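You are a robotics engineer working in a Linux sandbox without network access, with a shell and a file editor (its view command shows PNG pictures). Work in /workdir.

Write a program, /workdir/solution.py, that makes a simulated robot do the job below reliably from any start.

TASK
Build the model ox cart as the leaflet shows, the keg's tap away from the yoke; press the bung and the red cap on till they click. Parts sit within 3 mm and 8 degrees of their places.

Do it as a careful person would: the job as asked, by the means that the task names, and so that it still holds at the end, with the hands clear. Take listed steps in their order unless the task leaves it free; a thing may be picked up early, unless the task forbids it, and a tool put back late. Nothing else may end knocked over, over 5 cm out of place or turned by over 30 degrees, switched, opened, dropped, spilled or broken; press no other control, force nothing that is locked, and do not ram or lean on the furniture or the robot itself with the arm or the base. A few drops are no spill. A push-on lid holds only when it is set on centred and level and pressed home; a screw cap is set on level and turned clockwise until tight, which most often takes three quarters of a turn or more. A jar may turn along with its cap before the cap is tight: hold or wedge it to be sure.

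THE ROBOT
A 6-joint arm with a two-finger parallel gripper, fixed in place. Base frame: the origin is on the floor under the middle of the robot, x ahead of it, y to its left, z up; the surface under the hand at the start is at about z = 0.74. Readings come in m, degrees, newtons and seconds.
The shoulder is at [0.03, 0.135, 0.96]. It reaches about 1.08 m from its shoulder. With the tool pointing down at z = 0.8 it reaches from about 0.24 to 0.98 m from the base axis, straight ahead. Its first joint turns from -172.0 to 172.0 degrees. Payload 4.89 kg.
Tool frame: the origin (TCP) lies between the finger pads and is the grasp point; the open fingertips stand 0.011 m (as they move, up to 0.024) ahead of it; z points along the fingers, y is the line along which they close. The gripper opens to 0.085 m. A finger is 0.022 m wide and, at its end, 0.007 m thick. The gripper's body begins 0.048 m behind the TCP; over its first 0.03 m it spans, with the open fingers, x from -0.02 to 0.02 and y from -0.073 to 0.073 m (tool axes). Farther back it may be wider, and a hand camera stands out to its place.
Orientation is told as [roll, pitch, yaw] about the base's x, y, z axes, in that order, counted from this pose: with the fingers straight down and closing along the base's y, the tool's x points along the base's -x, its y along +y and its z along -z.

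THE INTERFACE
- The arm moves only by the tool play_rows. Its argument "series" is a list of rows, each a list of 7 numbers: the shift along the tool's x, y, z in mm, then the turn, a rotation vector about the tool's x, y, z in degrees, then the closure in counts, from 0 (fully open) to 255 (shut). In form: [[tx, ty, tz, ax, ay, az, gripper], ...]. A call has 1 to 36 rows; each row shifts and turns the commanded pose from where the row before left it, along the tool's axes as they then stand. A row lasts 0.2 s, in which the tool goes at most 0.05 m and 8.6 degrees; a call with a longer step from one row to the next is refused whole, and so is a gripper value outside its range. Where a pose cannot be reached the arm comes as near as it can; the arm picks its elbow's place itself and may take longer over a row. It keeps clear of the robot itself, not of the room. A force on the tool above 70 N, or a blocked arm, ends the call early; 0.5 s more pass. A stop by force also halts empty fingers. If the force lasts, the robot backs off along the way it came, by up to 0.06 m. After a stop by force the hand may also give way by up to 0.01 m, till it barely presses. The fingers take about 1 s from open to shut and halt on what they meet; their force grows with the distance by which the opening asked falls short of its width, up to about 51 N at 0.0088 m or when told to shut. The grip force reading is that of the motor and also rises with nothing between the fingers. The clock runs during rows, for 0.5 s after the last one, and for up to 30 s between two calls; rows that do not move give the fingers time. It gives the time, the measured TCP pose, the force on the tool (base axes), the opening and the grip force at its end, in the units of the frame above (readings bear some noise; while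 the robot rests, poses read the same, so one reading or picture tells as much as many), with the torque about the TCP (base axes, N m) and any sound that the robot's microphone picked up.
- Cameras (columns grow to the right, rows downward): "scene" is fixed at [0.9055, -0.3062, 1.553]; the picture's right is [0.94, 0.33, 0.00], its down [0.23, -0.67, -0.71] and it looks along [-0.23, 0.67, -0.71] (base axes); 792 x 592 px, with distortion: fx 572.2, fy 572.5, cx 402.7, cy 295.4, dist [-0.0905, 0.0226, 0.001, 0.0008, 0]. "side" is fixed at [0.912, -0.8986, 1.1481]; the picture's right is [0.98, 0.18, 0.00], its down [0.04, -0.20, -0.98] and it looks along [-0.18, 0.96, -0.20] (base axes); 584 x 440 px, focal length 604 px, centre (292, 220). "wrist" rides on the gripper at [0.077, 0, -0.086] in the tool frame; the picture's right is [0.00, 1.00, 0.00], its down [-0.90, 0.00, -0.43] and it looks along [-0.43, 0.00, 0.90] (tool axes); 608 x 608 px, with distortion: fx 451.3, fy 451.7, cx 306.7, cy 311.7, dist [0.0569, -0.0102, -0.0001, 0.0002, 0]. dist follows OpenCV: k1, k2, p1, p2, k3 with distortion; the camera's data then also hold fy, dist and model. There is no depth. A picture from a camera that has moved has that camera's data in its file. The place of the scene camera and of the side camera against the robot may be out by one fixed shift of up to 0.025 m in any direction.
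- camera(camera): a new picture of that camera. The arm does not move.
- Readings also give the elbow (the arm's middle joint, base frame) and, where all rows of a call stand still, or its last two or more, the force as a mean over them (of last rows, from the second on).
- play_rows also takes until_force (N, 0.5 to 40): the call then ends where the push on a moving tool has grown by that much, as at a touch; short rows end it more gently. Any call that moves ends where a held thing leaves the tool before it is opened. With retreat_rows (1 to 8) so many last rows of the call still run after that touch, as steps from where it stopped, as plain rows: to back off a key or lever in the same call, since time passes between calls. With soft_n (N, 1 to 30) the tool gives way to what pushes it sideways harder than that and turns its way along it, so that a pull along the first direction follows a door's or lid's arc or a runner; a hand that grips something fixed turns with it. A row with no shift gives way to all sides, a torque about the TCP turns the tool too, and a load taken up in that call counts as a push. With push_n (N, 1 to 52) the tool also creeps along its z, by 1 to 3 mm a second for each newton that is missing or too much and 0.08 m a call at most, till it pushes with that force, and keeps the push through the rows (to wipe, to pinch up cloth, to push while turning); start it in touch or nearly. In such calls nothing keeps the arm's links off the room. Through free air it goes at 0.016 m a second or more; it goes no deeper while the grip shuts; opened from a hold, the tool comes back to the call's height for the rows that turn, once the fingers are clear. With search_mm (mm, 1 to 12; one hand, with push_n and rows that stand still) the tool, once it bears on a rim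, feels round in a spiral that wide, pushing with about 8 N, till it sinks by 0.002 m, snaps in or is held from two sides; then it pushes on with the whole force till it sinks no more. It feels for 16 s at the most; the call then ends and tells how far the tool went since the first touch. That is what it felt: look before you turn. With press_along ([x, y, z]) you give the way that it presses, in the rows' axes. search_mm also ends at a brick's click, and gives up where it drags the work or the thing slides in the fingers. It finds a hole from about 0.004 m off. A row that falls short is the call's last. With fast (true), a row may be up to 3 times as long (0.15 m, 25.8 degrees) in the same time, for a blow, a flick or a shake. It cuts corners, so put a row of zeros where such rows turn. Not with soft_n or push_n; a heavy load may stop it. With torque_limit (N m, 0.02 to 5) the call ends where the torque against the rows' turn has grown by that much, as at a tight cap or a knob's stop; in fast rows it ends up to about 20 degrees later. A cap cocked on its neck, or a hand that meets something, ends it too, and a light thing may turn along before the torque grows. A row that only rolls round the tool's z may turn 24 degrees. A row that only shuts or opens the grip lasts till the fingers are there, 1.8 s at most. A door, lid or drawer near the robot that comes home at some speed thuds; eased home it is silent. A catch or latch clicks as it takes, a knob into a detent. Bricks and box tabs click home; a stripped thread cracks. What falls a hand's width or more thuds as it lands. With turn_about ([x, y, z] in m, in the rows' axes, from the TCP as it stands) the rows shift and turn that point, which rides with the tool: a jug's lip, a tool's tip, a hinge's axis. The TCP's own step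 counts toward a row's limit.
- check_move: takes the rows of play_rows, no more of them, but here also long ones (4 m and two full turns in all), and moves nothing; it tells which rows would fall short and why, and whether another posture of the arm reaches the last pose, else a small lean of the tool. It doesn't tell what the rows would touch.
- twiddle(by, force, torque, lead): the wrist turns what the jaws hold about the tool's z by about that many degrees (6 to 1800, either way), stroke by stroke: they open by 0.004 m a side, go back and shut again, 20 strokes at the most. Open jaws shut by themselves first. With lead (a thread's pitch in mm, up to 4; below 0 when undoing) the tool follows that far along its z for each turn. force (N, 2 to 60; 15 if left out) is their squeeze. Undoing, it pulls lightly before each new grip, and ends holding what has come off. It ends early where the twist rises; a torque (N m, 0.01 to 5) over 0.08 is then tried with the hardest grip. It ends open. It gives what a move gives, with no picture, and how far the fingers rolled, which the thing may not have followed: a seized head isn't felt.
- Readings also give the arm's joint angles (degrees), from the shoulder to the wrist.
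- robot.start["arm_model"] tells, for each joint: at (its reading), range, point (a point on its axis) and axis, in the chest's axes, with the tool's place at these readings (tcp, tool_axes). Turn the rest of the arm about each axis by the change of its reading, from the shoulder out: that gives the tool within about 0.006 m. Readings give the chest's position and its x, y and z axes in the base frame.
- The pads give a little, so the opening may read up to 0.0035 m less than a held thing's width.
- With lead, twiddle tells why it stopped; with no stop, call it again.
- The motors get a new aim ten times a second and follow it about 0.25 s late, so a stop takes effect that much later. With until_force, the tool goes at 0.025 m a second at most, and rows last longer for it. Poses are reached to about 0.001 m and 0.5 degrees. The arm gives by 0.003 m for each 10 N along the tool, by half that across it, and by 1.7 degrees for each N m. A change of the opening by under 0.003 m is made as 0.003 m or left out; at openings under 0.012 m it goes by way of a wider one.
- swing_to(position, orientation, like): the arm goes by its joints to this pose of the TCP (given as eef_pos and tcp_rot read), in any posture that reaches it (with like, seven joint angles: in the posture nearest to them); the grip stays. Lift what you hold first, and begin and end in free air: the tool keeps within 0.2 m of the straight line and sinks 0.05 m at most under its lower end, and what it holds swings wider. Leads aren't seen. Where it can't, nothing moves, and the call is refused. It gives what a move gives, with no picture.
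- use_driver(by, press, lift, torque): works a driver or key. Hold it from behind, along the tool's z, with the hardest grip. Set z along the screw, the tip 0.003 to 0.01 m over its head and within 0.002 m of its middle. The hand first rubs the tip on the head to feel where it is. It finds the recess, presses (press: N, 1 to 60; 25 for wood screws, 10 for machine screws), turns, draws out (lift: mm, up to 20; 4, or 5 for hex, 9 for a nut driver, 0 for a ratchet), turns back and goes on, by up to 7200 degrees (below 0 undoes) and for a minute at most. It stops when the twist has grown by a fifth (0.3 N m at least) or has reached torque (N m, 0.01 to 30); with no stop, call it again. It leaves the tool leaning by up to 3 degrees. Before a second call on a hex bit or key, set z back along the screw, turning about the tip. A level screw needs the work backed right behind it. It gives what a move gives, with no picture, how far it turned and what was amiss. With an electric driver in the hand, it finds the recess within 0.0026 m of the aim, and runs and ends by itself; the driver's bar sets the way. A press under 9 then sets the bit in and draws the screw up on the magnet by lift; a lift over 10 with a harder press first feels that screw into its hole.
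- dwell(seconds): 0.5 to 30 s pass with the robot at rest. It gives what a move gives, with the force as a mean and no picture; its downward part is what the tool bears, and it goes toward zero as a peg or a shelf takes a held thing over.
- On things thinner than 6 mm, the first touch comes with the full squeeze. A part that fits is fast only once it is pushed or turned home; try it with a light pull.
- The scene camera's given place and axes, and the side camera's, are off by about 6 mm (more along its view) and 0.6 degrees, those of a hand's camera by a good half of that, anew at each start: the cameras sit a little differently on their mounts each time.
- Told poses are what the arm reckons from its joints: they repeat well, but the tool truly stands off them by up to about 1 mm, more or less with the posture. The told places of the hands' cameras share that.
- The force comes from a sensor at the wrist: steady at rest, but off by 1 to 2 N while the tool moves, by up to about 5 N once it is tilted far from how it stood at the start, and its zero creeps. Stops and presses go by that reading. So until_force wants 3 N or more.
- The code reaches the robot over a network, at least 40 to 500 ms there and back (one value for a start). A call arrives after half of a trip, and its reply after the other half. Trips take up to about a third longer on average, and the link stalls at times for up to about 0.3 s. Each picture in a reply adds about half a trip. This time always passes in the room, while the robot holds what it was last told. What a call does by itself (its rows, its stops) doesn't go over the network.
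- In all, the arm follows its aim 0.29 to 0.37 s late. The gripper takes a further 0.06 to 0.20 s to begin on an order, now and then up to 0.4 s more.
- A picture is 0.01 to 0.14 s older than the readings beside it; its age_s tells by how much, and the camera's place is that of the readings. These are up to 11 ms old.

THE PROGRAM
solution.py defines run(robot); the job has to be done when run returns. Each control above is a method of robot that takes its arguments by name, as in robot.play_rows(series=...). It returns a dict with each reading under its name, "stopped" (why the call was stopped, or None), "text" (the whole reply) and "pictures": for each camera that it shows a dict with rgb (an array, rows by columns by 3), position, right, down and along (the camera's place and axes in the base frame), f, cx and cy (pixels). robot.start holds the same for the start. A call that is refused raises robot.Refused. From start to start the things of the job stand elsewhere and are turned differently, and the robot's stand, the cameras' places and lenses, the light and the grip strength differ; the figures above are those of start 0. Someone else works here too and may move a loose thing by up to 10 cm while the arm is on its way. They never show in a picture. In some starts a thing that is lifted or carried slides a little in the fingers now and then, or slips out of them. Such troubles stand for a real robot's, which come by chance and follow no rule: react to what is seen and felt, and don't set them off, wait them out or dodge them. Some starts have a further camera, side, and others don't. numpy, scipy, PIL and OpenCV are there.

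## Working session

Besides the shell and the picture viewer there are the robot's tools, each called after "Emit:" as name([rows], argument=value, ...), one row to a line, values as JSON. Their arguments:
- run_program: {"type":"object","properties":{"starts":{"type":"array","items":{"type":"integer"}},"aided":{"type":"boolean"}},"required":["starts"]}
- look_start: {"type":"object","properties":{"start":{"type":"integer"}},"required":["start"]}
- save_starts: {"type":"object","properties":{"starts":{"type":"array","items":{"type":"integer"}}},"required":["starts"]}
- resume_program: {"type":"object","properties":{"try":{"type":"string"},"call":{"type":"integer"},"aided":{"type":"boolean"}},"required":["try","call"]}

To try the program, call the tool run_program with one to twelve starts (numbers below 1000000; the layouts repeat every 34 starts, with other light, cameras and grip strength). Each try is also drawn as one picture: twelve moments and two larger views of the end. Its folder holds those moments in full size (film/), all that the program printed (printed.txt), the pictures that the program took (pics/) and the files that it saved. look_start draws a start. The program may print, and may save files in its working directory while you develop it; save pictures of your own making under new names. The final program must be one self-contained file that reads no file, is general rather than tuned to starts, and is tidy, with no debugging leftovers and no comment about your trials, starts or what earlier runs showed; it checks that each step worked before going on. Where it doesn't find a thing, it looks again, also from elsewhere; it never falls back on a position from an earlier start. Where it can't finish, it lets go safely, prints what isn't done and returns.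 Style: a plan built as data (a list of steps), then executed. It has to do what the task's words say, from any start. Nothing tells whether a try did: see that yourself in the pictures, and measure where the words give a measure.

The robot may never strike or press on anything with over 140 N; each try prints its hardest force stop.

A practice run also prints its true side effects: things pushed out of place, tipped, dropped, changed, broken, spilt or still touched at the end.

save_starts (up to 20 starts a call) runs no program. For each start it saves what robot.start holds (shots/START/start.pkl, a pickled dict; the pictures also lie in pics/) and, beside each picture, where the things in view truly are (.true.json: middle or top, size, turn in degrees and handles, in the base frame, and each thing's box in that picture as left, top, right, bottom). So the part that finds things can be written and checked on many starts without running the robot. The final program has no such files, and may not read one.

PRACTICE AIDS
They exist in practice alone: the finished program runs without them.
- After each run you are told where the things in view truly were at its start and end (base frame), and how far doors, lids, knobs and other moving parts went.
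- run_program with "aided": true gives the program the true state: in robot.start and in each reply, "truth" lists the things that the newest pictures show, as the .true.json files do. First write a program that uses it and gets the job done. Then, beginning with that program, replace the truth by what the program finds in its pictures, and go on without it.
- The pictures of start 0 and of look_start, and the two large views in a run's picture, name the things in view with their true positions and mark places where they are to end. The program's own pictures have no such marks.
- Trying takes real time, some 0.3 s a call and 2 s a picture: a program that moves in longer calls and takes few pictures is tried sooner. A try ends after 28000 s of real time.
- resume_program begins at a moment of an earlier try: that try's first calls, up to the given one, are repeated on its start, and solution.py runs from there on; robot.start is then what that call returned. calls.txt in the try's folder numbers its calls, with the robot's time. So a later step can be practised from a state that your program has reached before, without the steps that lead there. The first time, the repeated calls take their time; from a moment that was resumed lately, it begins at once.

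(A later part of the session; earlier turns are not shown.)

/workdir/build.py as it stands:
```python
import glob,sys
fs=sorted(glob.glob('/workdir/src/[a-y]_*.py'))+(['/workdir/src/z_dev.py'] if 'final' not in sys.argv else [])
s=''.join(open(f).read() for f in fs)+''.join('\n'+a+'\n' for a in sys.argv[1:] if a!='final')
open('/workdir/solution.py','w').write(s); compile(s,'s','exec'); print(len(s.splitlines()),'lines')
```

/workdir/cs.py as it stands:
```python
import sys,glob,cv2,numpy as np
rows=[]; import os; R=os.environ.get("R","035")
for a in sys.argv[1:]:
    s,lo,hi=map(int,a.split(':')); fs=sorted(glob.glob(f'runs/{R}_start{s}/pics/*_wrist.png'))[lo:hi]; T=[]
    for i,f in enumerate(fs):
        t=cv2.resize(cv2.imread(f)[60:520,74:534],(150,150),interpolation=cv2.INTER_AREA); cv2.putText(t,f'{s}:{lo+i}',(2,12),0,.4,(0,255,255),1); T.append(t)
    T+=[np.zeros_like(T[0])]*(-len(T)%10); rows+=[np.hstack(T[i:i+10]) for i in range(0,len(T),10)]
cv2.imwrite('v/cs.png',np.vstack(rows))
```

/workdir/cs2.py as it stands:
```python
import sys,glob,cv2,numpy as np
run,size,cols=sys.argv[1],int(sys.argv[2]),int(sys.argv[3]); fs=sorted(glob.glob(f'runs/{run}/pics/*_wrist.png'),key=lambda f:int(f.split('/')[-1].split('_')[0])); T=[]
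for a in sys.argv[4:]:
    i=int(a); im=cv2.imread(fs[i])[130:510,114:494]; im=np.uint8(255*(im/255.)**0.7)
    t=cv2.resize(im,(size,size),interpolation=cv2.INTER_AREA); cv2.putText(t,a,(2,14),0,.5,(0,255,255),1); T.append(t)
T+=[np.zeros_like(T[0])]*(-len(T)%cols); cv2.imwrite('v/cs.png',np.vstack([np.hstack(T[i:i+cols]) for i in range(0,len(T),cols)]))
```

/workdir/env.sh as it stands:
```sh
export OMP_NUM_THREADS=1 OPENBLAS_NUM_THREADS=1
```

View /workdir/v/cs.png

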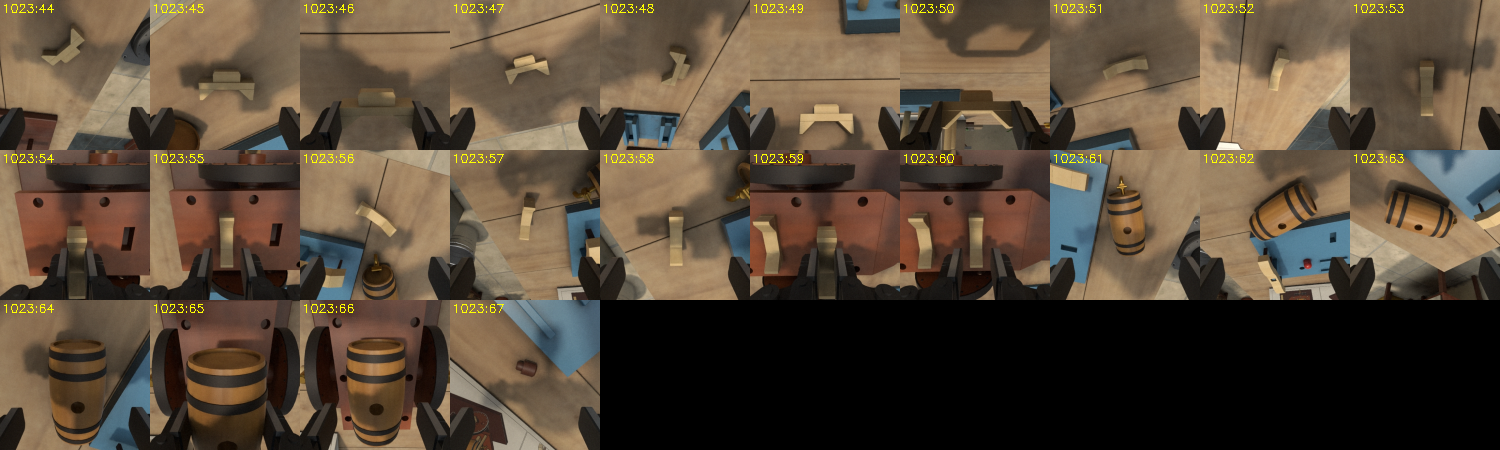

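Emit:
run_program(starts=[1030,1031,1032,1033,1034,1035,1036,1037,1038,1039])

```text
start 1030: the program ran to its end; ended at 1338 s after 486 calls; force stops 0; side effects: none; picture: runs/044_start1030/film.png
truly, at the start (base frame, m): cart frame middle [0.453, 0.514, 0.803], turned -141.0 degrees; cart wheel middle [0.165, 0.619, 0.805], turned -62.0 degrees; linchpin middle [0.404, 0.94, 0.746], turned -37.0 degrees; cart wheel middle [0.233, 0.654, 0.805], turned -62.0 degrees; linchpin middle [0.251, 0.528, 0.746], turned 179.0 degrees; stake middle [0.235, 0.845, 0.799], turned -30.0 degrees; stake middle [0.278, 0.821, 0.799], turned -30.0 degrees; stake middle [0.322, 0.796, 0.799], turned -30.0 degrees; stake middle [0.21, 0.802, 0.799], turned -30.0 degrees; stake middle [0.254, 0.777, 0.799], turned -30.0 degrees; stake middle [0.297, 0.753, 0.799], turned -30.0 degrees; keg saddle middle [0.864, 0.36, 0.756], turned -117.0 degrees; keg saddle middle [0.509, 0.344, 0.756], turned -13.0 degrees; little keg middle [0.675, 0.379, 0.786], turned -144.0 degrees; yoke middle [0.742, 0.182, 0.788], turned -53.0 degrees; bung middle [0.698, 0.098, 0.749], turned -64.0 degrees
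truly, at the end (base frame, m): cart frame middle [0.453, 0.514, 0.803], turned -141.0 degrees; cart wheel middle [0.53, 0.49, 0.817], turned -141.0 degrees; linchpin middle [0.546, 0.47, 0.825], turned -127.0 degrees; cart wheel middle [0.447, 0.595, 0.817], turned -141.0 degrees; linchpin middle [0.431, 0.614, 0.825], turned 38.0 degrees; stake middle [0.464, 0.47, 0.875], turned -72.0 degrees; stake middle [0.514, 0.511, 0.875], turned 159.0 degrees; stake middle [0.564, 0.549, 0.875], turned -96.0 degrees; stake middle [0.412, 0.534, 0.875], turned -96.0 degrees; stake middle [0.463, 0.575, 0.875], turned -51.0 degrees; stake middle [0.513, 0.614, 0.875], turned 39.0 degrees; keg saddle middle [0.467, 0.525, 0.849], turned 38.0 degrees; keg saddle middle [0.511, 0.56, 0.849], turned 39.0 degrees; little keg middle [0.5, 0.55, 0.88], turned -141.0 degrees; yoke middle [0.348, 0.431, 0.84], turned -141.0 degrees; bung middle [0.49, 0.542, 0.913], turned -7.0 degrees
fit stake: the stake did not come along
fit stake: the arm was stopped on its way
fit cap: the cap is not where it was
The ox cart is built.

start 1031: the program ran to its end; ended at 1141 s after 473 calls; force stops 0; side effects: none; picture: runs/044_start1031/film.png
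truly, at the start (base frame, m): cart frame middle [0.477, 0.432, 0.803], turned -125.0 degrees; cart wheel middle [0.272, 0.581, 0.805], turned -33.0 degrees; linchpin middle [0.266, 0.479, 0.746], turned -7.0 degrees; cart wheel middle [0.313, 0.645, 0.805], turned -33.0 degrees; linchpin middle [0.296, 0.893, 0.746], turned 128.0 degrees; stake middle [0.372, 0.825, 0.799], turned -45.0 degrees; stake middle [0.407, 0.79, 0.799], turned -45.0 degrees; stake middle [0.443, 0.754, 0.799], turned -45.0 degrees; stake middle [0.337, 0.79, 0.799], turned -45.0 degrees; stake middle [0.372, 0.755, 0.799], turned -45.0 degrees; stake middle [0.407, 0.719, 0.799], turned -45.0 degrees; keg saddle middle [0.603, 0.61, 0.756], turned 96.0 degrees; keg saddle middle [0.655, 0.195, 0.756], turned -52.0 degrees; little keg middle [0.908, 0.089, 0.768], turned 73.0 degrees; yoke middle [0.842, 0.214, 0.788], turned -46.0 degrees; bung middle [0.57, 0.223, 0.749], turned -20.0 degrees
truly, at the end (base frame, m): cart frame middle [0.477, 0.432, 0.803], turned -125.0 degrees; cart wheel middle [0.558, 0.43, 0.817], turned -126.0 degrees; linchpin middle [0.578, 0.415, 0.825], turned -125.0 degrees; cart wheel middle [0.448, 0.508, 0.817], turned 55.0 degrees; linchpin middle [0.429, 0.521, 0.825], turned 79.0 degrees; stake middle [0.433, 0.44, 0.875], turned -110.0 degrees; stake middle [0.47, 0.492, 0.875], turned -35.0 degrees; stake middle [0.507, 0.544, 0.875], turned -111.0 degrees; stake middle [0.5, 0.393, 0.875], turned -110.0 degrees; stake middle [0.537, 0.445, 0.875], turned -36.0 degrees; stake middle [0.573, 0.497, 0.875], turned -110.0 degrees; keg saddle middle [0.52, 0.492, 0.849], turned 55.0 degrees; keg saddle middle [0.487, 0.446, 0.849], turned 55.0 degrees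; little keg middle [0.51, 0.48, 0.88], turned -125.0 degrees; yoke middle [0.399, 0.323, 0.84], turned -125.0 degrees; bung middle [0.504, 0.47, 0.913], turned -21.0 degrees
fit saddle: the frame is not where it was
The ox cart is built.

start 1032: the program ran to its end; ended at 993 s after 409 calls; force stops 0; side effects: none; picture: runs/044_start1032/film.png
truly, at the start (base frame, m): cart frame middle [0.562, 0.455, 0.803], turned -47.0 degrees; cart wheel middle [0.244, 0.516, 0.805], turned -35.0 degrees; linchpin middle [0.453, 0.278, 0.746], turned 60.0 degrees; cart wheel middle [0.288, 0.578, 0.805], turned -35.0 degrees; linchpin middle [0.416, 0.825, 0.746], turned -61.0 degrees; stake middle [0.315, 0.751, 0.799], turned -51.0 degrees; stake middle [0.347, 0.712, 0.799], turned -51.0 degrees; stake middle [0.378, 0.673, 0.799], turned -51.0 degrees; stake middle [0.276, 0.719, 0.799], turned -51.0 degrees; stake middle [0.308, 0.68, 0.799], turned -51.0 degrees; stake middle [0.339, 0.641, 0.799], turned -51.0 degrees; keg saddle middle [0.915, 0.167, 0.756], turned 44.0 degrees; keg saddle middle [0.653, 0.112, 0.758], turned 99.0 degrees; little keg middle [0.669, 0.237, 0.786], turned 38.0 degrees; yoke middle [0.803, 0.106, 0.788], turned -48.0 degrees; bung middle [0.742, 0.012, 0.749], turned 154.0 degrees
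truly, at the end (base frame, m): cart frame middle [0.562, 0.455, 0.803], turned -47.0 degrees; cart wheel middle [0.482, 0.442, 0.817], turned 133.0 degrees; linchpin middle [0.599, 0.55, 0.825], turned -92.0 degrees; cart wheel middle [0.58, 0.534, 0.817], turned 133.0 degrees; linchpin middle [0.464, 0.425, 0.825], turned 133.0 degrees; stake middle [0.501, 0.46, 0.875], turned 43.0 degrees; stake middle [0.562, 0.516, 0.875], turned 42.0 degrees; stake middle [0.605, 0.469, 0.875], turned -33.0 degrees; stake middle [0.458, 0.507, 0.875], turned -32.0 degrees; stake middle [0.545, 0.414, 0.875], turned -32.0 degrees; stake middle [0.518, 0.562, 0.875], turned -17.0 degrees; keg saddle middle [0.513, 0.509, 0.849], turned -47.0 degrees; keg saddle middle [0.55, 0.468, 0.849], turned 133.0 degrees; little keg middle [0.524, 0.497, 0.88], turned -48.0 degrees; yoke middle [0.653, 0.356, 0.84], turned -48.0 degrees; bung middle [0.532, 0.488, 0.913], turned -122.0 degrees
The ox cart is built.

start 1033: the program ran to its end; ended at 1234 s after 490 calls; force stops 0; side effects: none; picture: runs/044_start1033/film.png
truly, at the start (base frame, m): cart frame middle [0.441, 0.429, 0.803], turned -48.0 degrees; cart wheel middle [0.158, 0.563, 0.805], turned -57.0 degrees; linchpin middle [0.588, 0.532, 0.746], turned 2.0 degrees; cart wheel middle [0.222, 0.604, 0.805], turned -57.0 degrees; linchpin middle [0.516, 0.658, 0.746], turned 118.0 degrees; stake middle [0.277, 0.82, 0.799], turned -19.0 degrees; stake middle [0.324, 0.804, 0.799], turned -19.0 degrees; stake middle [0.371, 0.788, 0.799], turned -19.0 degrees; stake middle [0.261, 0.773, 0.799], turned -19.0 degrees; stake middle [0.308, 0.757, 0.799], turned -19.0 degrees; stake middle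 [0.356, 0.741, 0.799], turned -19.0 degrees; keg saddle middle [0.613, 0.078, 0.758], turned -23.0 degrees; keg saddle middle [0.863, 0.094, 0.756], turned -157.0 degrees; little keg middle [0.634, 0.275, 0.787], turned -39.0 degrees; yoke middle [0.736, 0.125, 0.788], turned -39.0 degrees; bung middle [0.739, 0.34, 0.749], turned -143.0 degrees
truly, at the end (base frame, m): cart frame middle [0.441, 0.429, 0.803], turned -48.0 degrees; cart wheel middle [0.361, 0.417, 0.817], turned 132.0 degrees; linchpin middle [0.479, 0.524, 0.825], turned -18.0 degrees; cart wheel middle [0.461, 0.507, 0.817], turned 132.0 degrees; linchpin middle [0.342, 0.401, 0.825], turned -93.0 degrees; stake middle [0.423, 0.387, 0.875], turned -48.0 degrees; stake middle [0.381, 0.435, 0.875], turned 42.0 degrees; stake middle [0.484, 0.442, 0.875], turned -33.0 degrees; stake middle [0.338, 0.482, 0.875], turned -48.0 degrees; stake middle [0.442, 0.49, 0.875], turned 42.0 degrees; stake middle [0.399, 0.537, 0.875], turned -33.0 degrees; keg saddle middle [0.392, 0.483, 0.849], turned 132.0 degrees; keg saddle middle [0.43, 0.442, 0.849], turned 132.0 degrees; little keg middle [0.404, 0.472, 0.88], turned -48.0 degrees; yoke middle [0.531, 0.328, 0.84], turned -48.0 degrees; bung middle [0.412, 0.463, 0.913], turned -123.0 degrees
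fit pin: the arm was stopped on its way
The ox cart is built.

start 1034: the program ran to its end; ended at 1051 s after 434 calls; force stops 0; side effects: none; picture: runs/044_start1034/film.png
truly, at the start (base frame, m): cart frame middle [0.498, 0.369, 0.803], turned -154.0 degrees; cart wheel middle [0.215, 0.504, 0.805], turned -68.0 degrees; linchpin middle [0.682, 0.57, 0.746], turned -120.0 degrees; cart wheel middle [0.285, 0.532, 0.805], turned -68.0 degrees; linchpin middle [0.389, 0.572, 0.746], turned -18.0 degrees; stake middle [0.31, 0.795, 0.799], turned -33.0 degrees; stake middle [0.353, 0.768, 0.799], turned -33.0 degrees; stake middle [0.395, 0.741, 0.799], turned -33.0 degrees; stake middle [0.284, 0.753, 0.799], turned -33.0 degrees; stake middle [0.326, 0.726, 0.799], turned -33.0 degrees; stake middle [0.368, 0.699, 0.799], turned -33.0 degrees; keg saddle middle [0.944, 0.216, 0.756], turned -154.0 degrees; keg saddle middle [0.888, 0.036, 0.756], turned -76.0 degrees; little keg middle [0.715, 0.244, 0.787], turned -35.0 degrees; yoke middle [0.805, 0.118, 0.788], turned -35.0 degrees; bung middle [0.806, 0.309, 0.749], turned -24.0 degrees
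truly, at the end (base frame, m): cart frame middle [0.498, 0.369, 0.803], turned -154.0 degrees; cart wheel middle [0.568, 0.327, 0.817], turned -154.0 degrees; linchpin middle [0.578, 0.305, 0.825], turned -154.0 degrees; cart wheel middle [0.51, 0.448, 0.817], turned -154.0 degrees; linchpin middle [0.499, 0.47, 0.825], turned -26.0 degrees; stake middle [0.499, 0.323, 0.875], turned -140.0 degrees; stake middle [0.557, 0.351, 0.875], turned -65.0 degrees; stake middle [0.615, 0.379, 0.875], turned -125.0 degrees; stake middle [0.463, 0.397, 0.875], turned -110.0 degrees; stake middle [0.521, 0.425, 0.875], turned -66.0 degrees; stake middle [0.579, 0.452, 0.875], turned -110.0 degrees; keg saddle middle [0.564, 0.4, 0.849], turned -155.0 degrees; keg saddle middle [0.514, 0.376, 0.849], turned -154.0 degrees; little keg middle [0.551, 0.393, 0.88], turned -154.0 degrees; yoke middle [0.376, 0.31, 0.84], turned -154.0 degrees; bung middle [0.54, 0.388, 0.913], turned 11.0 degrees
The ox cart is built.

start 1035: the program ran to its end; ended at 1071 s after 434 calls; force stops 0; side effects: none; picture: runs/044_start1035/film.png
truly, at the start (base frame, m): cart frame middle [0.471, 0.43, 0.803], turned 23.0 degrees; cart wheel middle [0.172, 0.485, 0.805], turned -47.0 degrees; linchpin middle [0.433, 0.654, 0.746], turned -42.0 degrees; cart wheel middle [0.227, 0.537, 0.805], turned -47.0 degrees; linchpin middle [0.341, 0.758, 0.746], turned 58.0 degrees; stake middle [0.238, 0.766, 0.799], turned -61.0 degrees; stake middle [0.262, 0.723, 0.799], turned -61.0 degrees; stake middle [0.287, 0.679, 0.799], turned -61.0 degrees; stake middle [0.194, 0.742, 0.799], turned -61.0 degrees; stake middle [0.219, 0.698, 0.799], turned -61.0 degrees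; stake middle [0.243, 0.655, 0.799], turned -61.0 degrees; keg saddle middle [0.769, 0.065, 0.756], turned -58.0 degrees; keg saddle middle [0.668, 0.097, 0.756], turned 36.0 degrees; little keg middle [0.557, 0.174, 0.768], turned 93.0 degrees; yoke middle [0.788, 0.196, 0.788], turned -42.0 degrees; bung middle [0.756, 0.394, 0.749], turned -47.0 degrees
truly, at the end (base frame, m): cart frame middle [0.471, 0.43, 0.803], turned 23.0 degrees; cart wheel middle [0.456, 0.351, 0.817], turned 23.0 degrees; cart wheel middle [0.403, 0.474, 0.817], turned -157.0 degrees; linchpin middle [0.465, 0.329, 0.825], turned -157.0 degrees; stake middle [0.387, 0.349, 0.875], turned 38.0 degrees; stake middle [0.413, 0.45, 0.875], turned 113.0 degrees; stake middle [0.472, 0.475, 0.875], turned 38.0 degrees; stake middle [0.355, 0.425, 0.875], turned 38.0 degrees; stake middle [0.445, 0.375, 0.875], turned 114.0 degrees; stake middle [0.504, 0.399, 0.875], turned 53.0 degrees; keg saddle middle [0.403, 0.402, 0.849], turned 23.0 degrees; keg saddle middle [0.455, 0.423, 0.849], turned -157.0 degrees; little keg middle [0.419, 0.408, 0.88], turned 23.0 degrees; yoke middle [0.595, 0.483, 0.84], turned 23.0 degrees; bung middle [0.43, 0.412, 0.913], turned 99.0 degrees; yoke cap middle [0.595, 0.483, 0.868], turned 55.0 degrees
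The ox cart is built.

start 1036: the program ran to its end; ended at 1572 s after 564 calls; force stops 0; side effects: none; picture: runs/044_start1036/film.png
truly, at the start (base frame, m): cart frame middle [0.562, 0.384, 0.803], turned -36.0 degrees; cart wheel middle [0.291, 0.496, 0.805], turned -48.0 degrees; linchpin middle [0.257, 0.384, 0.746], turned -157.0 degrees; cart wheel middle [0.348, 0.547, 0.805], turned -48.0 degrees; linchpin middle [0.511, 0.628, 0.746], turned 43.0 degrees; stake middle [0.363, 0.752, 0.799], turned -58.0 degrees; stake middle [0.39, 0.709, 0.799], turned -58.0 degrees; stake middle [0.416, 0.667, 0.799], turned -58.0 degrees; stake middle [0.321, 0.725, 0.799], turned -58.0 degrees; stake middle [0.347, 0.683, 0.799], turned -58.0 degrees; stake middle [0.374, 0.641, 0.799], turned -58.0 degrees; keg saddle middle [0.853, -0.021, 0.747], turned 57.0 degrees; keg saddle middle [0.39, 0.312, 0.756], turned -98.0 degrees; little keg middle [0.797, 0.277, 0.786], turned -124.0 degrees; yoke middle [0.907, 0.098, 0.788], turned -34.0 degrees; bung middle [0.66, 0.097, 0.749], turned 19.0 degrees
truly, at the end (base frame, m): cart frame middle [0.562, 0.384, 0.803], turned -36.0 degrees; cart wheel middle [0.486, 0.357, 0.817], turned 143.0 degrees; linchpin middle [0.472, 0.338, 0.825], turned -164.0 degrees; cart wheel middle [0.566, 0.465, 0.817], turned 143.0 degrees; linchpin middle [0.58, 0.484, 0.825], turned -112.0 degrees; stake middle [0.45, 0.416, 0.875], turned -20.0 degrees; stake middle [0.553, 0.34, 0.875], turned -21.0 degrees; stake middle [0.602, 0.406, 0.875], turned -21.0 degrees; stake middle [0.501, 0.378, 0.875], turned 54.0 degrees; stake middle [0.499, 0.482, 0.875], turned -6.0 degrees; stake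 middle [0.551, 0.444, 0.875], turned 82.0 degrees; keg saddle middle [0.504, 0.428, 0.849], turned -37.0 degrees; keg saddle middle [0.549, 0.394, 0.849], turned 143.0 degrees; little keg middle [0.517, 0.418, 0.88], turned -37.0 degrees; yoke middle [0.671, 0.304, 0.84], turned -37.0 degrees; bung middle [0.527, 0.411, 0.913], turned -175.0 degrees
fit pin: the frame is not where it was
fit saddle: the arm was stopped on its way
fit bung: the bung is not where it was
The ox cart is built.

start 1037: the program ran to its end; ended at 1256 s after 487 calls; force stops 0; side effects: none; picture: runs/044_start1037/film.png
truly, at the start (base frame, m): cart frame middle [0.566, 0.51, 0.803], turned 137.0 degrees; cart wheel middle [0.243, 0.511, 0.805], turned -45.0 degrees; linchpin middle [0.426, 0.421, 0.746], turned -88.0 degrees; cart wheel middle [0.297, 0.564, 0.805], turned -45.0 degrees; linchpin middle [0.422, 0.783, 0.746], turned -114.0 degrees; stake middle [0.294, 0.83, 0.799], turned -59.0 degrees; stake middle [0.319, 0.787, 0.799], turned -59.0 degrees; stake middle [0.345, 0.745, 0.799], turned -59.0 degrees; stake middle [0.251, 0.805, 0.799], turned -59.0 degrees; stake middle [0.276, 0.762, 0.799], turned -59.0 degrees; stake middle [0.302, 0.719, 0.799], turned -59.0 degrees; keg saddle middle [0.877, 0.346, 0.756], turned -31.0 degrees; keg saddle middle [0.779, 0.428, 0.756], turned 54.0 degrees; little keg middle [0.762, 0.341, 0.787], turned -45.0 degrees; yoke middle [0.831, 0.202, 0.788], turned -45.0 degrees; bung middle [0.693, 0.153, 0.749], turned -103.0 degrees
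truly, at the end (base frame, m): cart frame middle [0.566, 0.51, 0.803], turned 137.0 degrees; cart wheel middle [0.553, 0.43, 0.817], turned -43.0 degrees; linchpin middle [0.662, 0.546, 0.825], turned -49.0 degrees; cart wheel middle [0.645, 0.528, 0.817], turned -43.0 degrees; linchpin middle [0.537, 0.412, 0.825], turned 77.0 degrees; stake middle [0.571, 0.449, 0.875], turned 47.0 degrees; stake middle [0.581, 0.553, 0.875], turned 152.0 degrees; stake middle [0.674, 0.465, 0.875], turned 152.0 degrees; stake middle [0.524, 0.493, 0.875], turned 152.0 degrees; stake middle [0.618, 0.406, 0.875], turned 153.0 degrees; stake middle [0.627, 0.509, 0.875], turned 48.0 degrees; keg saddle middle [0.579, 0.498, 0.849], turned 137.0 degrees; keg saddle middle [0.62, 0.46, 0.849], turned -43.0 degrees; little keg middle [0.608, 0.471, 0.88], turned 137.0 degrees; yoke middle [0.468, 0.603, 0.84], turned 137.0 degrees; bung middle [0.599, 0.479, 0.913], turned 63.0 degrees
fit saddle: the frame is not where it was
The ox cart is built.

start 1038: the program ran to its end; ended at 1278 s after 524 calls; force stops 0; side effects: none; picture: runs/044_start1038/film.png
truly, at the start (base frame, m): cart frame middle [0.601, 0.529, 0.803], turned 55.0 degrees; cart wheel middle [0.327, 0.582, 0.805], turned -57.0 degrees; linchpin middle [0.524, 0.851, 0.746], turned -4.0 degrees; cart wheel middle [0.391, 0.624, 0.805], turned -57.0 degrees; stake middle [0.38, 0.832, 0.799], turned -48.0 degrees; stake middle [0.413, 0.795, 0.799], turned -48.0 degrees; stake middle [0.447, 0.757, 0.799], turned -48.0 degrees; stake middle [0.343, 0.798, 0.799], turned -48.0 degrees; stake middle [0.376, 0.761, 0.799], turned -48.0 degrees; stake middle [0.409, 0.724, 0.799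], turned -48.0 degrees; keg saddle middle [1.0, 0.383, 0.756], turned 65.0 degrees; keg saddle middle [0.797, 0.154, 0.756], turned -64.0 degrees; little keg middle [0.675, 0.245, 0.768], turned 51.0 degrees; yoke middle [0.937, 0.237, 0.788], turned -45.0 degrees; bung middle [0.956, 0.148, 0.749], turned 86.0 degrees; yoke cap middle [0.914, 0.43, 0.75], turned -152.0 degrees
truly, at the end (base frame, m): cart frame middle [0.601, 0.529, 0.803], turned 55.0 degrees; cart wheel middle [0.52, 0.531, 0.817], turned -125.0 degrees; linchpin middle [0.651, 0.44, 0.825], turned -110.0 degrees; cart wheel middle [0.631, 0.454, 0.817], turned 55.0 degrees; linchpin middle [0.5, 0.545, 0.825], turned 71.0 degrees; stake middle [0.505, 0.464, 0.875], turned 54.0 degrees; stake middle [0.541, 0.516, 0.875], turned 144.0 degrees; stake middle [0.646, 0.521, 0.875], turned 70.0 degrees; stake middle [0.572, 0.417, 0.875], turned 55.0 degrees; stake middle [0.609, 0.469, 0.875], turned 145.0 degrees; stake middle [0.579, 0.569, 0.875], turned 36.0 degrees; keg saddle middle [0.56, 0.469, 0.849], turned 55.0 degrees; keg saddle middle [0.592, 0.516, 0.849], turned 55.0 degrees; little keg middle [0.569, 0.484, 0.88], turned 55.0 degrees; yoke middle [0.679, 0.64, 0.84], turned -125.0 degrees; bung middle [0.576, 0.494, 0.913], turned 125.0 degrees
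fit saddle: the frame is not where it was
The ox cart is built.

start 1039: the program ran to its end; ended at 1414 s after 574 calls; force stops 0; side effects: none; picture: runs/044_start1039/film.png
truly, at the start (base frame, m): cart frame middle [0.431, 0.516, 0.803], turned -142.0 degrees; cart wheel middle [0.185, 0.59, 0.805], turned -36.0 degrees; linchpin middle [0.326, 0.702, 0.746], turned 178.0 degrees; cart wheel middle [0.23, 0.651, 0.805], turned -36.0 degrees; linchpin middle [0.253, 0.733, 0.746], turned -169.0 degrees; stake middle [0.302, 0.902, 0.799], turned -8.0 degrees; stake middle [0.352, 0.895, 0.799], turned -8.0 degrees; stake middle [0.401, 0.888, 0.799], turned -8.0 degrees; stake middle [0.296, 0.852, 0.799], turned -8.0 degrees; stake middle [0.345, 0.845, 0.799], turned -8.0 degrees; stake middle [0.395, 0.838, 0.799], turned -8.0 degrees; keg saddle middle [0.661, 0.506, 0.747], turned -116.0 degrees; keg saddle middle [0.702, 0.52, 0.756], turned -143.0 degrees; little keg middle [0.616, 0.456, 0.768], turned 164.0 degrees; yoke middle [0.814, 0.246, 0.788], turned -49.0 degrees; bung middle [0.852, 0.2, 0.749], turned 66.0 degrees
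truly, at the end (base frame, m): cart frame middle [0.43, 0.516, 0.803], turned -142.0 degrees; cart wheel middle [0.508, 0.491, 0.817], turned 38.0 degrees; linchpin middle [0.409, 0.615, 0.825], turned 54.0 degrees; cart wheel middle [0.424, 0.596, 0.817], turned 38.0 degrees; linchpin middle [0.523, 0.472, 0.825], turned -133.0 degrees; stake middle [0.442, 0.472, 0.875], turned 129.0 degrees; stake middle [0.39, 0.536, 0.875], turned -157.0 degrees; stake middle [0.491, 0.511, 0.875], turned -141.0 degrees; stake middle [0.44, 0.576, 0.875], turned -51.0 degrees; stake middle [0.541, 0.551, 0.875], turned -96.0 degrees; stake middle [0.49, 0.616, 0.875], turned -36.0 degrees; keg saddle middle [0.488, 0.562, 0.849], turned -142.0 degrees; keg saddle middle [0.444, 0.527, 0.849], turned 38.0 degrees; little keg middle [0.475, 0.552, 0.88], turned -142.0 degrees; yoke middle [0.325, 0.433, 0.84], turned -142.0 degrees; bung middle [0.466, 0.545, 0.913], turned -50.0 degrees
The ox cart is built.
```

```bash
cd /workdir && . ./env.sh && cat > e44.txt <<'EOF'
1030 453 514 -141 530 490 546 470 447 595 431 614 464 470 514 511 564 549 412 534 463 575 513 614 467 525 511 560 500 550 348 431 490 542 -141 -141
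1031 477 432 -125 558 430 578 415 448 508 429 521 433 440 470 492 507 544 500 393 537 445 573 497 520 492 487 446 510 480 399 323 504 470 -125 -125
1032 562 455 -47 482 442 599 550 580 534 464 425 501 460 562 516 605 469 458 507 545 414 518 562 513 509 550 468 524 497 653 356 532 488 -48 -48
1033 441 429 -48 361 417 479 524 461 507 342 401 423 387 381 435 484 442 338 482 442 490 399 537 392 483 430 442 404 472 531 328 412 463 -48 -48
1034 498 369 -154 568 327 578 305 510 448 499 470 499 323 557 351 615 379 463 397 521 425 579 452 564 400 514 376 551 393 376 310 540 388 -154 -154
1035 471 430 23 456 351 465 329 403 474 465 329 387 349 413 450 472 475 355 425 445 375 504 399 403 402 455 423 419 408 595 483 430 412 23 23
1036 562 384 -36 486 357 472 338 566 465 580 484 450 416 553 340 602 406 501 378 499 482 551 444 504 428 549 394 517 418 671 304 527 411 -37 -37
1037 566 510 137 553 430 662 546 645 528 537 412 571 449 581 553 674 465 524 493 618 406 627 509 579 498 620 460 608 471 468 603 599 479 137 137
1038 601 529 55 520 531 651 440 631 454 500 545 505 464 541 516 646 521 572 417 609 469 579 569 560 469 592 516 569 484 679 640 576 494 55 -125
1039 430 516 -142 508 491 409 615 424 596 523 472 442 472 390 536 491 511 440 576 541 551 490 616 488 562 444 527 475 552 325 433 466 545 -142 -142
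EOF
python fs.py e44.txt && python fc.py 044 e44.txt; n=$(ls runs/044_start1035/pics/*_wrist.png | wc -l); python cs2.py 044_start1035 330 4 $((n-4)) $((n-3)) $((n-2)) $((n-1)); python - <<'EOF'
import cv2,numpy as np
a=cv2.imread('v/caps.png'); b=cv2.imread('v/cs.png'); b=cv2.resize(b,(1200,300)); cv2.imwrite('v/a.png',np.vstack([cv2.resize(a,(1200,480)),b]))
EOF
```

```text
1030 wheel 1.1 pin 0.6 stake 1.3 saddle 0.4 keg 2.0 yoke 1.2 bung 1.3 | worst with the rounded frame pose 2.8 | keg yaw +0 yoke yaw +0
1031 wheel 1.3 pin 1.2 stake 1.0 saddle 0.5 keg 1.4 yoke 1.3 bung 1.3 | worst with the rounded frame pose 2.0 | keg yaw +0 yoke yaw +0
1032 wheel 1.3 pin 0.7 stake 1.0 saddle 0.7 keg 0.7 yoke 1.1 bung 0.6 | worst with the rounded frame pose 1.4 | keg yaw -1 yoke yaw -1
1033 wheel 1.2 pin 0.8 stake 0.8 saddle 0.5 keg 1.1 yoke 0.7 bung 1.1 | worst with the rounded frame pose 1.3 | keg yaw +0 yoke yaw +0
1034 wheel 1.1 pin 0.9 stake 0.9 saddle 0.3 keg 1.2 yoke 0.6 bung 0.9 | worst with the rounded frame pose 2.1 | keg yaw +0 yoke yaw +0
1035 wheel 1.1 pin 1.1 stake 1.0 saddle 0.8 keg 0.6 yoke 0.6 bung 0.8 | worst with the rounded frame pose 1.2 | keg yaw +0 yoke yaw +0
1036 wheel 1.1 pin 1.1 stake 0.9 saddle 0.5 keg 0.4 yoke 0.6 bung 0.8 | worst with the rounded frame pose 1.9 | keg yaw -1 yoke yaw -1
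1037 wheel 1.1 pin 0.7 stake 0.8 saddle 0.3 keg 0.1 yoke 0.7 bung 0.3 | worst with the rounded frame pose 1.3 | keg yaw +0 yoke yaw +0
1038 wheel 1.2 pin 0.6 stake 1.1 saddle 0.9 keg 1.1 yoke 0.6 bung 1.4 | worst with the rounded frame pose 2.0 | keg yaw +0 yoke yaw +0
1039 wheel 1.3 pin 1.0 stake 1.0 saddle 0.7 keg 0.6 yoke 1.4 bung 1.0 | worst with the rounded frame pose 1.8 | keg yaw +0 yoke yaw +0
1030 5 cap off [ 0.2 -0.   1.1] tilt 1.0 agree 0.71 | wheel 0.4 pin 4.4 keg 0.3 stake 0.2 yoke 0.2 bung 0.6
1031 5 cap off [-0.1  0.1  1.4] tilt 0.3 agree 0.74 | wheel 0.3 pin 3.7 keg 0.4 stake 0.4 yoke 0.2 bung 0.7
1032 5 cap off [-0.2 -0.2  1.2] tilt 2.2 agree 0.74 | wheel 0.2 pin 5.3 keg 0.6 stake 0.3 yoke 0.7 bung 0.8
1033 5 cap off [-0.1  0.   1. ] tilt 0.8 agree 0.74 | wheel 0.4 pin 2.6 keg 0.3 stake 3.9 yoke 0.3 bung 0.8
1034 5 cap off [-0.  -0.1  1.4] tilt 0.2 agree 0.72 | wheel 0.2 pin 6.4 keg 0.8 stake 0.2 yoke 0.3 bung 0.3
1035 5 cap off [-0.1 -0.1  1.2] tilt 0.6 agree 0.71 | wheel 1.0 pin 3.4 keg 0.7 stake 0.5 yoke 0.3 bung 1.3
1036 4 cap off [-0.1 -0.   1.3] tilt 0.4 agree 0.71 | wheel 0.2 pin 4.3 keg 0.5 stake 0.3 yoke 0.2 bung 0.1
1037 5 cap off [ 0.  -0.   1.3] tilt 0.4 agree 0.70 | wheel 0.3 pin 3.4 keg 0.6 stake 0.3 yoke 0.3 bung 0.3
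1038 5 cap off [-0.2  0.1  1.4] tilt 1.0 agree 0.69 | wheel 0.1 pin 4.2 keg 0.6 stake 0.4 yoke 0.7 bung 0.9
1039 5 cap off [-0.  -0.1  1.3] tilt 0.9 agree 0.69 | wheel 0.2 pin 4.4 keg 0.3 stake 0.3 yoke 0.6 bung 0.6
```

View /workdir/v/a.png

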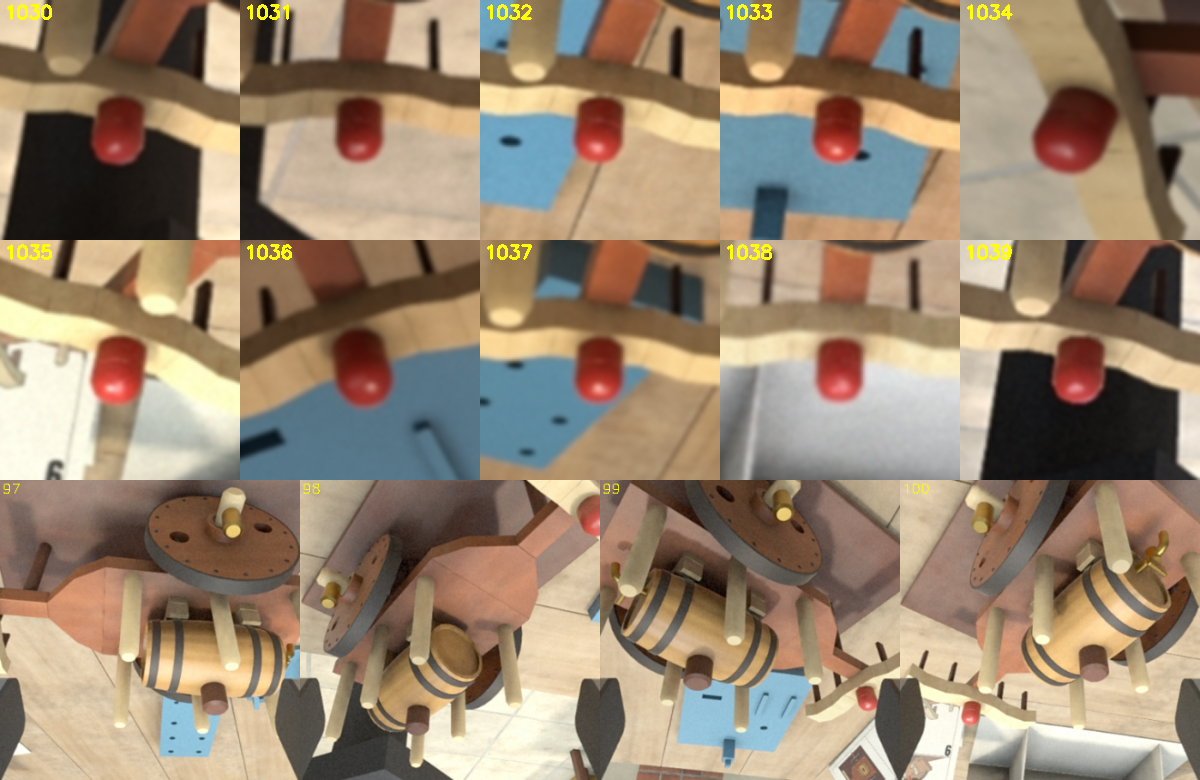

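```bash
cd /workdir && . ./env.sh && R=044 python cs.py 1031:34:54 1037:34:64 1038:34:64 1036:22:42
```

```text
(no output)
```

View /workdir/v/cs.png

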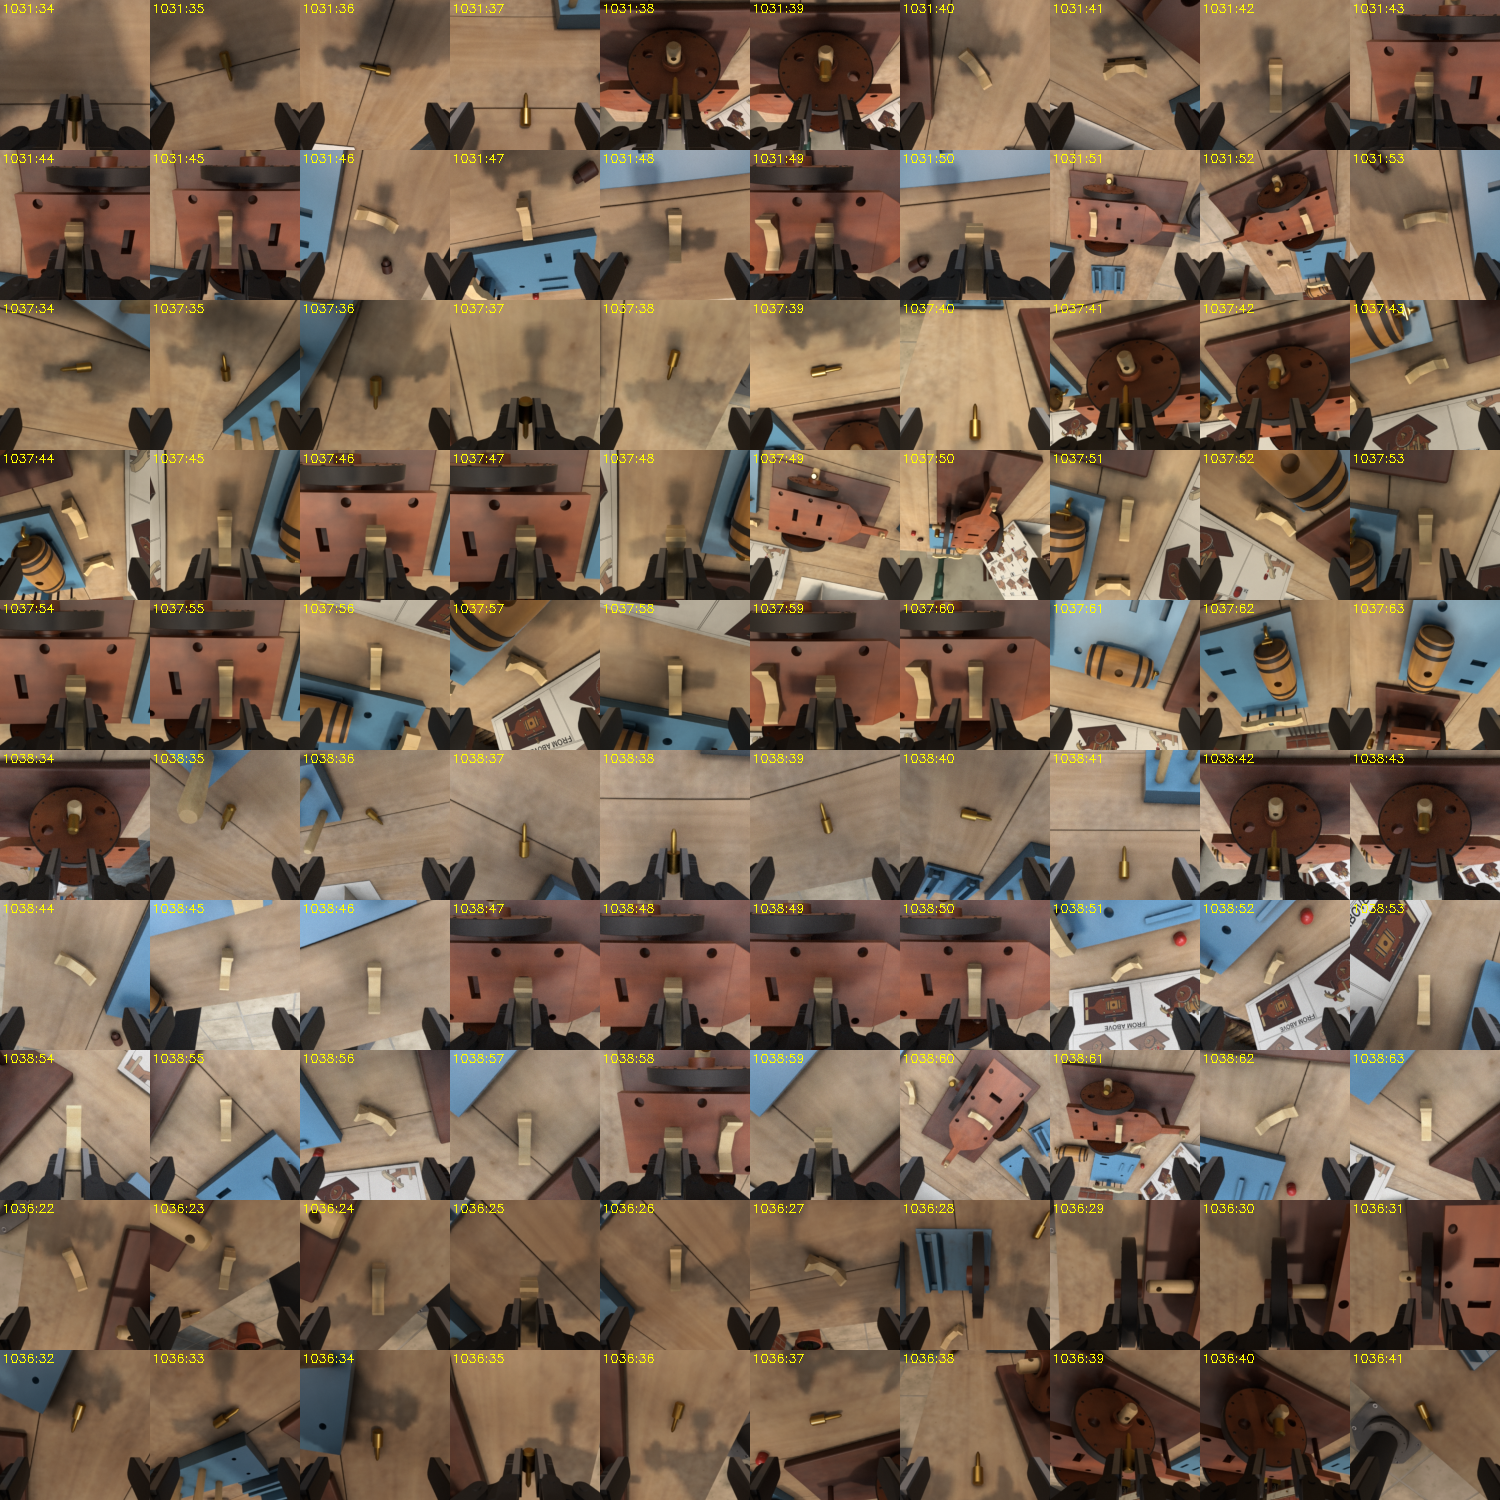

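```bash
cd /workdir && . ./env.sh && grep -c "frame is not" runs/03[3-6]*/printed.txt runs/043*/printed.txt | grep -v ":0"; python build.py "del PLAN[7:]"
```

```text
runs/034_start45/printed.txt:1
runs/034_start51/printed.txt:1
runs/036_start1015/printed.txt:1
runs/036_start1017/printed.txt:1
2479 lines
```

Emit:
run_program(starts=[1031,1037,1038], aided=true)

```text
start 1031: the program ran to its end; ended at 458 s after 184 calls; force stops 0; side effects: none; picture: runs/045_start1031/film.png
truly, at the start (base frame, m): cart frame middle [0.477, 0.432, 0.803], turned -125.0 degrees; cart wheel middle [0.272, 0.581, 0.805], turned -33.0 degrees; linchpin middle [0.266, 0.479, 0.746], turned -7.0 degrees; cart wheel middle [0.313, 0.645, 0.805], turned -33.0 degrees; linchpin middle [0.296, 0.893, 0.746], turned 128.0 degrees; stake middle [0.372, 0.825, 0.799], turned -45.0 degrees; stake middle [0.407, 0.79, 0.799], turned -45.0 degrees; stake middle [0.443, 0.754, 0.799], turned -45.0 degrees; stake middle [0.337, 0.79, 0.799], turned -45.0 degrees; stake middle [0.372, 0.755, 0.799], turned -45.0 degrees; stake middle [0.407, 0.719, 0.799], turned -45.0 degrees; keg saddle middle [0.603, 0.61, 0.756], turned 96.0 degrees; keg saddle middle [0.655, 0.195, 0.756], turned -52.0 degrees; little keg middle [0.908, 0.089, 0.768], turned 73.0 degrees; yoke middle [0.842, 0.214, 0.788], turned -46.0 degrees; bung middle [0.57, 0.223, 0.749], turned -20.0 degrees
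truly, at the end (base frame, m): cart frame middle [0.477, 0.432, 0.803], turned -125.0 degrees; cart wheel middle [0.558, 0.43, 0.817], turned 55.0 degrees; linchpin middle [0.578, 0.415, 0.825], turned -128.0 degrees; cart wheel middle [0.448, 0.508, 0.817], turned -125.0 degrees; linchpin middle [0.429, 0.521, 0.825], turned 40.0 degrees; stake middle [0.372, 0.825, 0.799], turned -45.0 degrees; stake middle [0.407, 0.79, 0.799], turned -45.0 degrees; stake middle [0.443, 0.754, 0.799], turned -45.0 degrees; stake middle [0.337, 0.79, 0.799], turned -45.0 degrees; stake middle [0.372, 0.755, 0.799], turned -45.0 degrees; stake middle [0.407, 0.719, 0.799], turned -45.0 degrees; keg saddle middle [0.52, 0.491, 0.849], turned -125.0 degrees; keg saddle middle [0.487, 0.446, 0.849], turned 55.0 degrees; little keg middle [0.908, 0.089, 0.768], turned 73.0 degrees; yoke middle [0.842, 0.214, 0.788], turned -46.0 degrees; bung middle [0.57, 0.223, 0.749], turned -20.0 degrees
The ox cart is built.

start 1037: the program ran to its end; ended at 483 s after 189 calls; force stops 0; side effects: none; picture: runs/045_start1037/film.png
truly, at the start (base frame, m): cart frame middle [0.566, 0.51, 0.803], turned 137.0 degrees; cart wheel middle [0.243, 0.511, 0.805], turned -45.0 degrees; linchpin middle [0.426, 0.421, 0.746], turned -88.0 degrees; cart wheel middle [0.297, 0.564, 0.805], turned -45.0 degrees; linchpin middle [0.422, 0.783, 0.746], turned -114.0 degrees; stake middle [0.294, 0.83, 0.799], turned -59.0 degrees; stake middle [0.319, 0.787, 0.799], turned -59.0 degrees; stake middle [0.345, 0.745, 0.799], turned -59.0 degrees; stake middle [0.251, 0.805, 0.799], turned -59.0 degrees; stake middle [0.276, 0.762, 0.799], turned -59.0 degrees; stake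 middle [0.302, 0.719, 0.799], turned -59.0 degrees; keg saddle middle [0.877, 0.346, 0.756], turned -31.0 degrees; keg saddle middle [0.779, 0.428, 0.756], turned 54.0 degrees; little keg middle [0.762, 0.341, 0.787], turned -45.0 degrees; yoke middle [0.831, 0.202, 0.788], turned -45.0 degrees; bung middle [0.693, 0.153, 0.749], turned -103.0 degrees
truly, at the end (base frame, m): cart frame middle [0.566, 0.51, 0.803], turned 137.0 degrees; cart wheel middle [0.553, 0.43, 0.817], turned -43.0 degrees; linchpin middle [0.661, 0.546, 0.825], turned -43.0 degrees; cart wheel middle [0.645, 0.528, 0.817], turned -43.0 degrees; linchpin middle [0.536, 0.413, 0.825], turned -7.0 degrees; stake middle [0.294, 0.83, 0.799], turned -59.0 degrees; stake middle [0.319, 0.787, 0.799], turned -59.0 degrees; stake middle [0.345, 0.745, 0.799], turned -59.0 degrees; stake middle [0.251, 0.805, 0.799], turned -59.0 degrees; stake middle [0.276, 0.762, 0.799], turned -59.0 degrees; stake middle [0.302, 0.719, 0.799], turned -59.0 degrees; keg saddle middle [0.578, 0.498, 0.849], turned -43.0 degrees; keg saddle middle [0.62, 0.46, 0.849], turned -43.0 degrees; little keg middle [0.762, 0.341, 0.787], turned -45.0 degrees; yoke middle [0.831, 0.202, 0.788], turned -45.0 degrees; bung middle [0.693, 0.153, 0.749], turned -103.0 degrees
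fit pin: the pin is not where it was
The ox cart is built.

start 1038: the program ran to its end; ended at 586 s after 244 calls; force stops 0; side effects: none; picture: runs/045_start1038/film.png
truly, at the start (base frame, m): cart frame middle [0.601, 0.529, 0.803], turned 55.0 degrees; cart wheel middle [0.327, 0.582, 0.805], turned -57.0 degrees; linchpin middle [0.524, 0.851, 0.746], turned -4.0 degrees; cart wheel middle [0.391, 0.624, 0.805], turned -57.0 degrees; stake middle [0.38, 0.832, 0.799], turned -48.0 degrees; stake middle [0.413, 0.795, 0.799], turned -48.0 degrees; stake middle [0.447, 0.757, 0.799], turned -48.0 degrees; stake middle [0.343, 0.798, 0.799], turned -48.0 degrees; stake middle [0.376, 0.761, 0.799], turned -48.0 degrees; stake middle [0.409, 0.724, 0.799], turned -48.0 degrees; keg saddle middle [1.0, 0.383, 0.756], turned 65.0 degrees; keg saddle middle [0.797, 0.154, 0.756], turned -64.0 degrees; little keg middle [0.675, 0.245, 0.768], turned 51.0 degrees; yoke middle [0.937, 0.237, 0.788], turned -45.0 degrees; bung middle [0.956, 0.148, 0.749], turned 86.0 degrees; yoke cap middle [0.914, 0.43, 0.75], turned -152.0 degrees
truly, at the end (base frame, m): cart frame middle [0.601, 0.529, 0.803], turned 55.0 degrees; cart wheel middle [0.52, 0.53, 0.817], turned -125.0 degrees; linchpin middle [0.651, 0.439, 0.825], turned -110.0 degrees; cart wheel middle [0.63, 0.454, 0.817], turned -125.0 degrees; linchpin middle [0.501, 0.544, 0.825], turned 70.0 degrees; stake middle [0.38, 0.832, 0.799], turned -48.0 degrees; stake middle [0.413, 0.795, 0.799], turned -48.0 degrees; stake middle [0.447, 0.757, 0.799], turned -48.0 degrees; stake middle [0.343, 0.798, 0.799], turned -48.0 degrees; stake middle [0.376, 0.761, 0.799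], turned -48.0 degrees; stake middle [0.409, 0.724, 0.799], turned -48.0 degrees; keg saddle middle [0.56, 0.468, 0.849], turned 55.0 degrees; keg saddle middle [0.592, 0.515, 0.849], turned 55.0 degrees; little keg middle [0.675, 0.245, 0.768], turned 51.0 degrees; yoke middle [0.937, 0.237, 0.788], turned -45.0 degrees; bung middle [0.956, 0.148, 0.749], turned 86.0 degrees
The ox cart is built.
```

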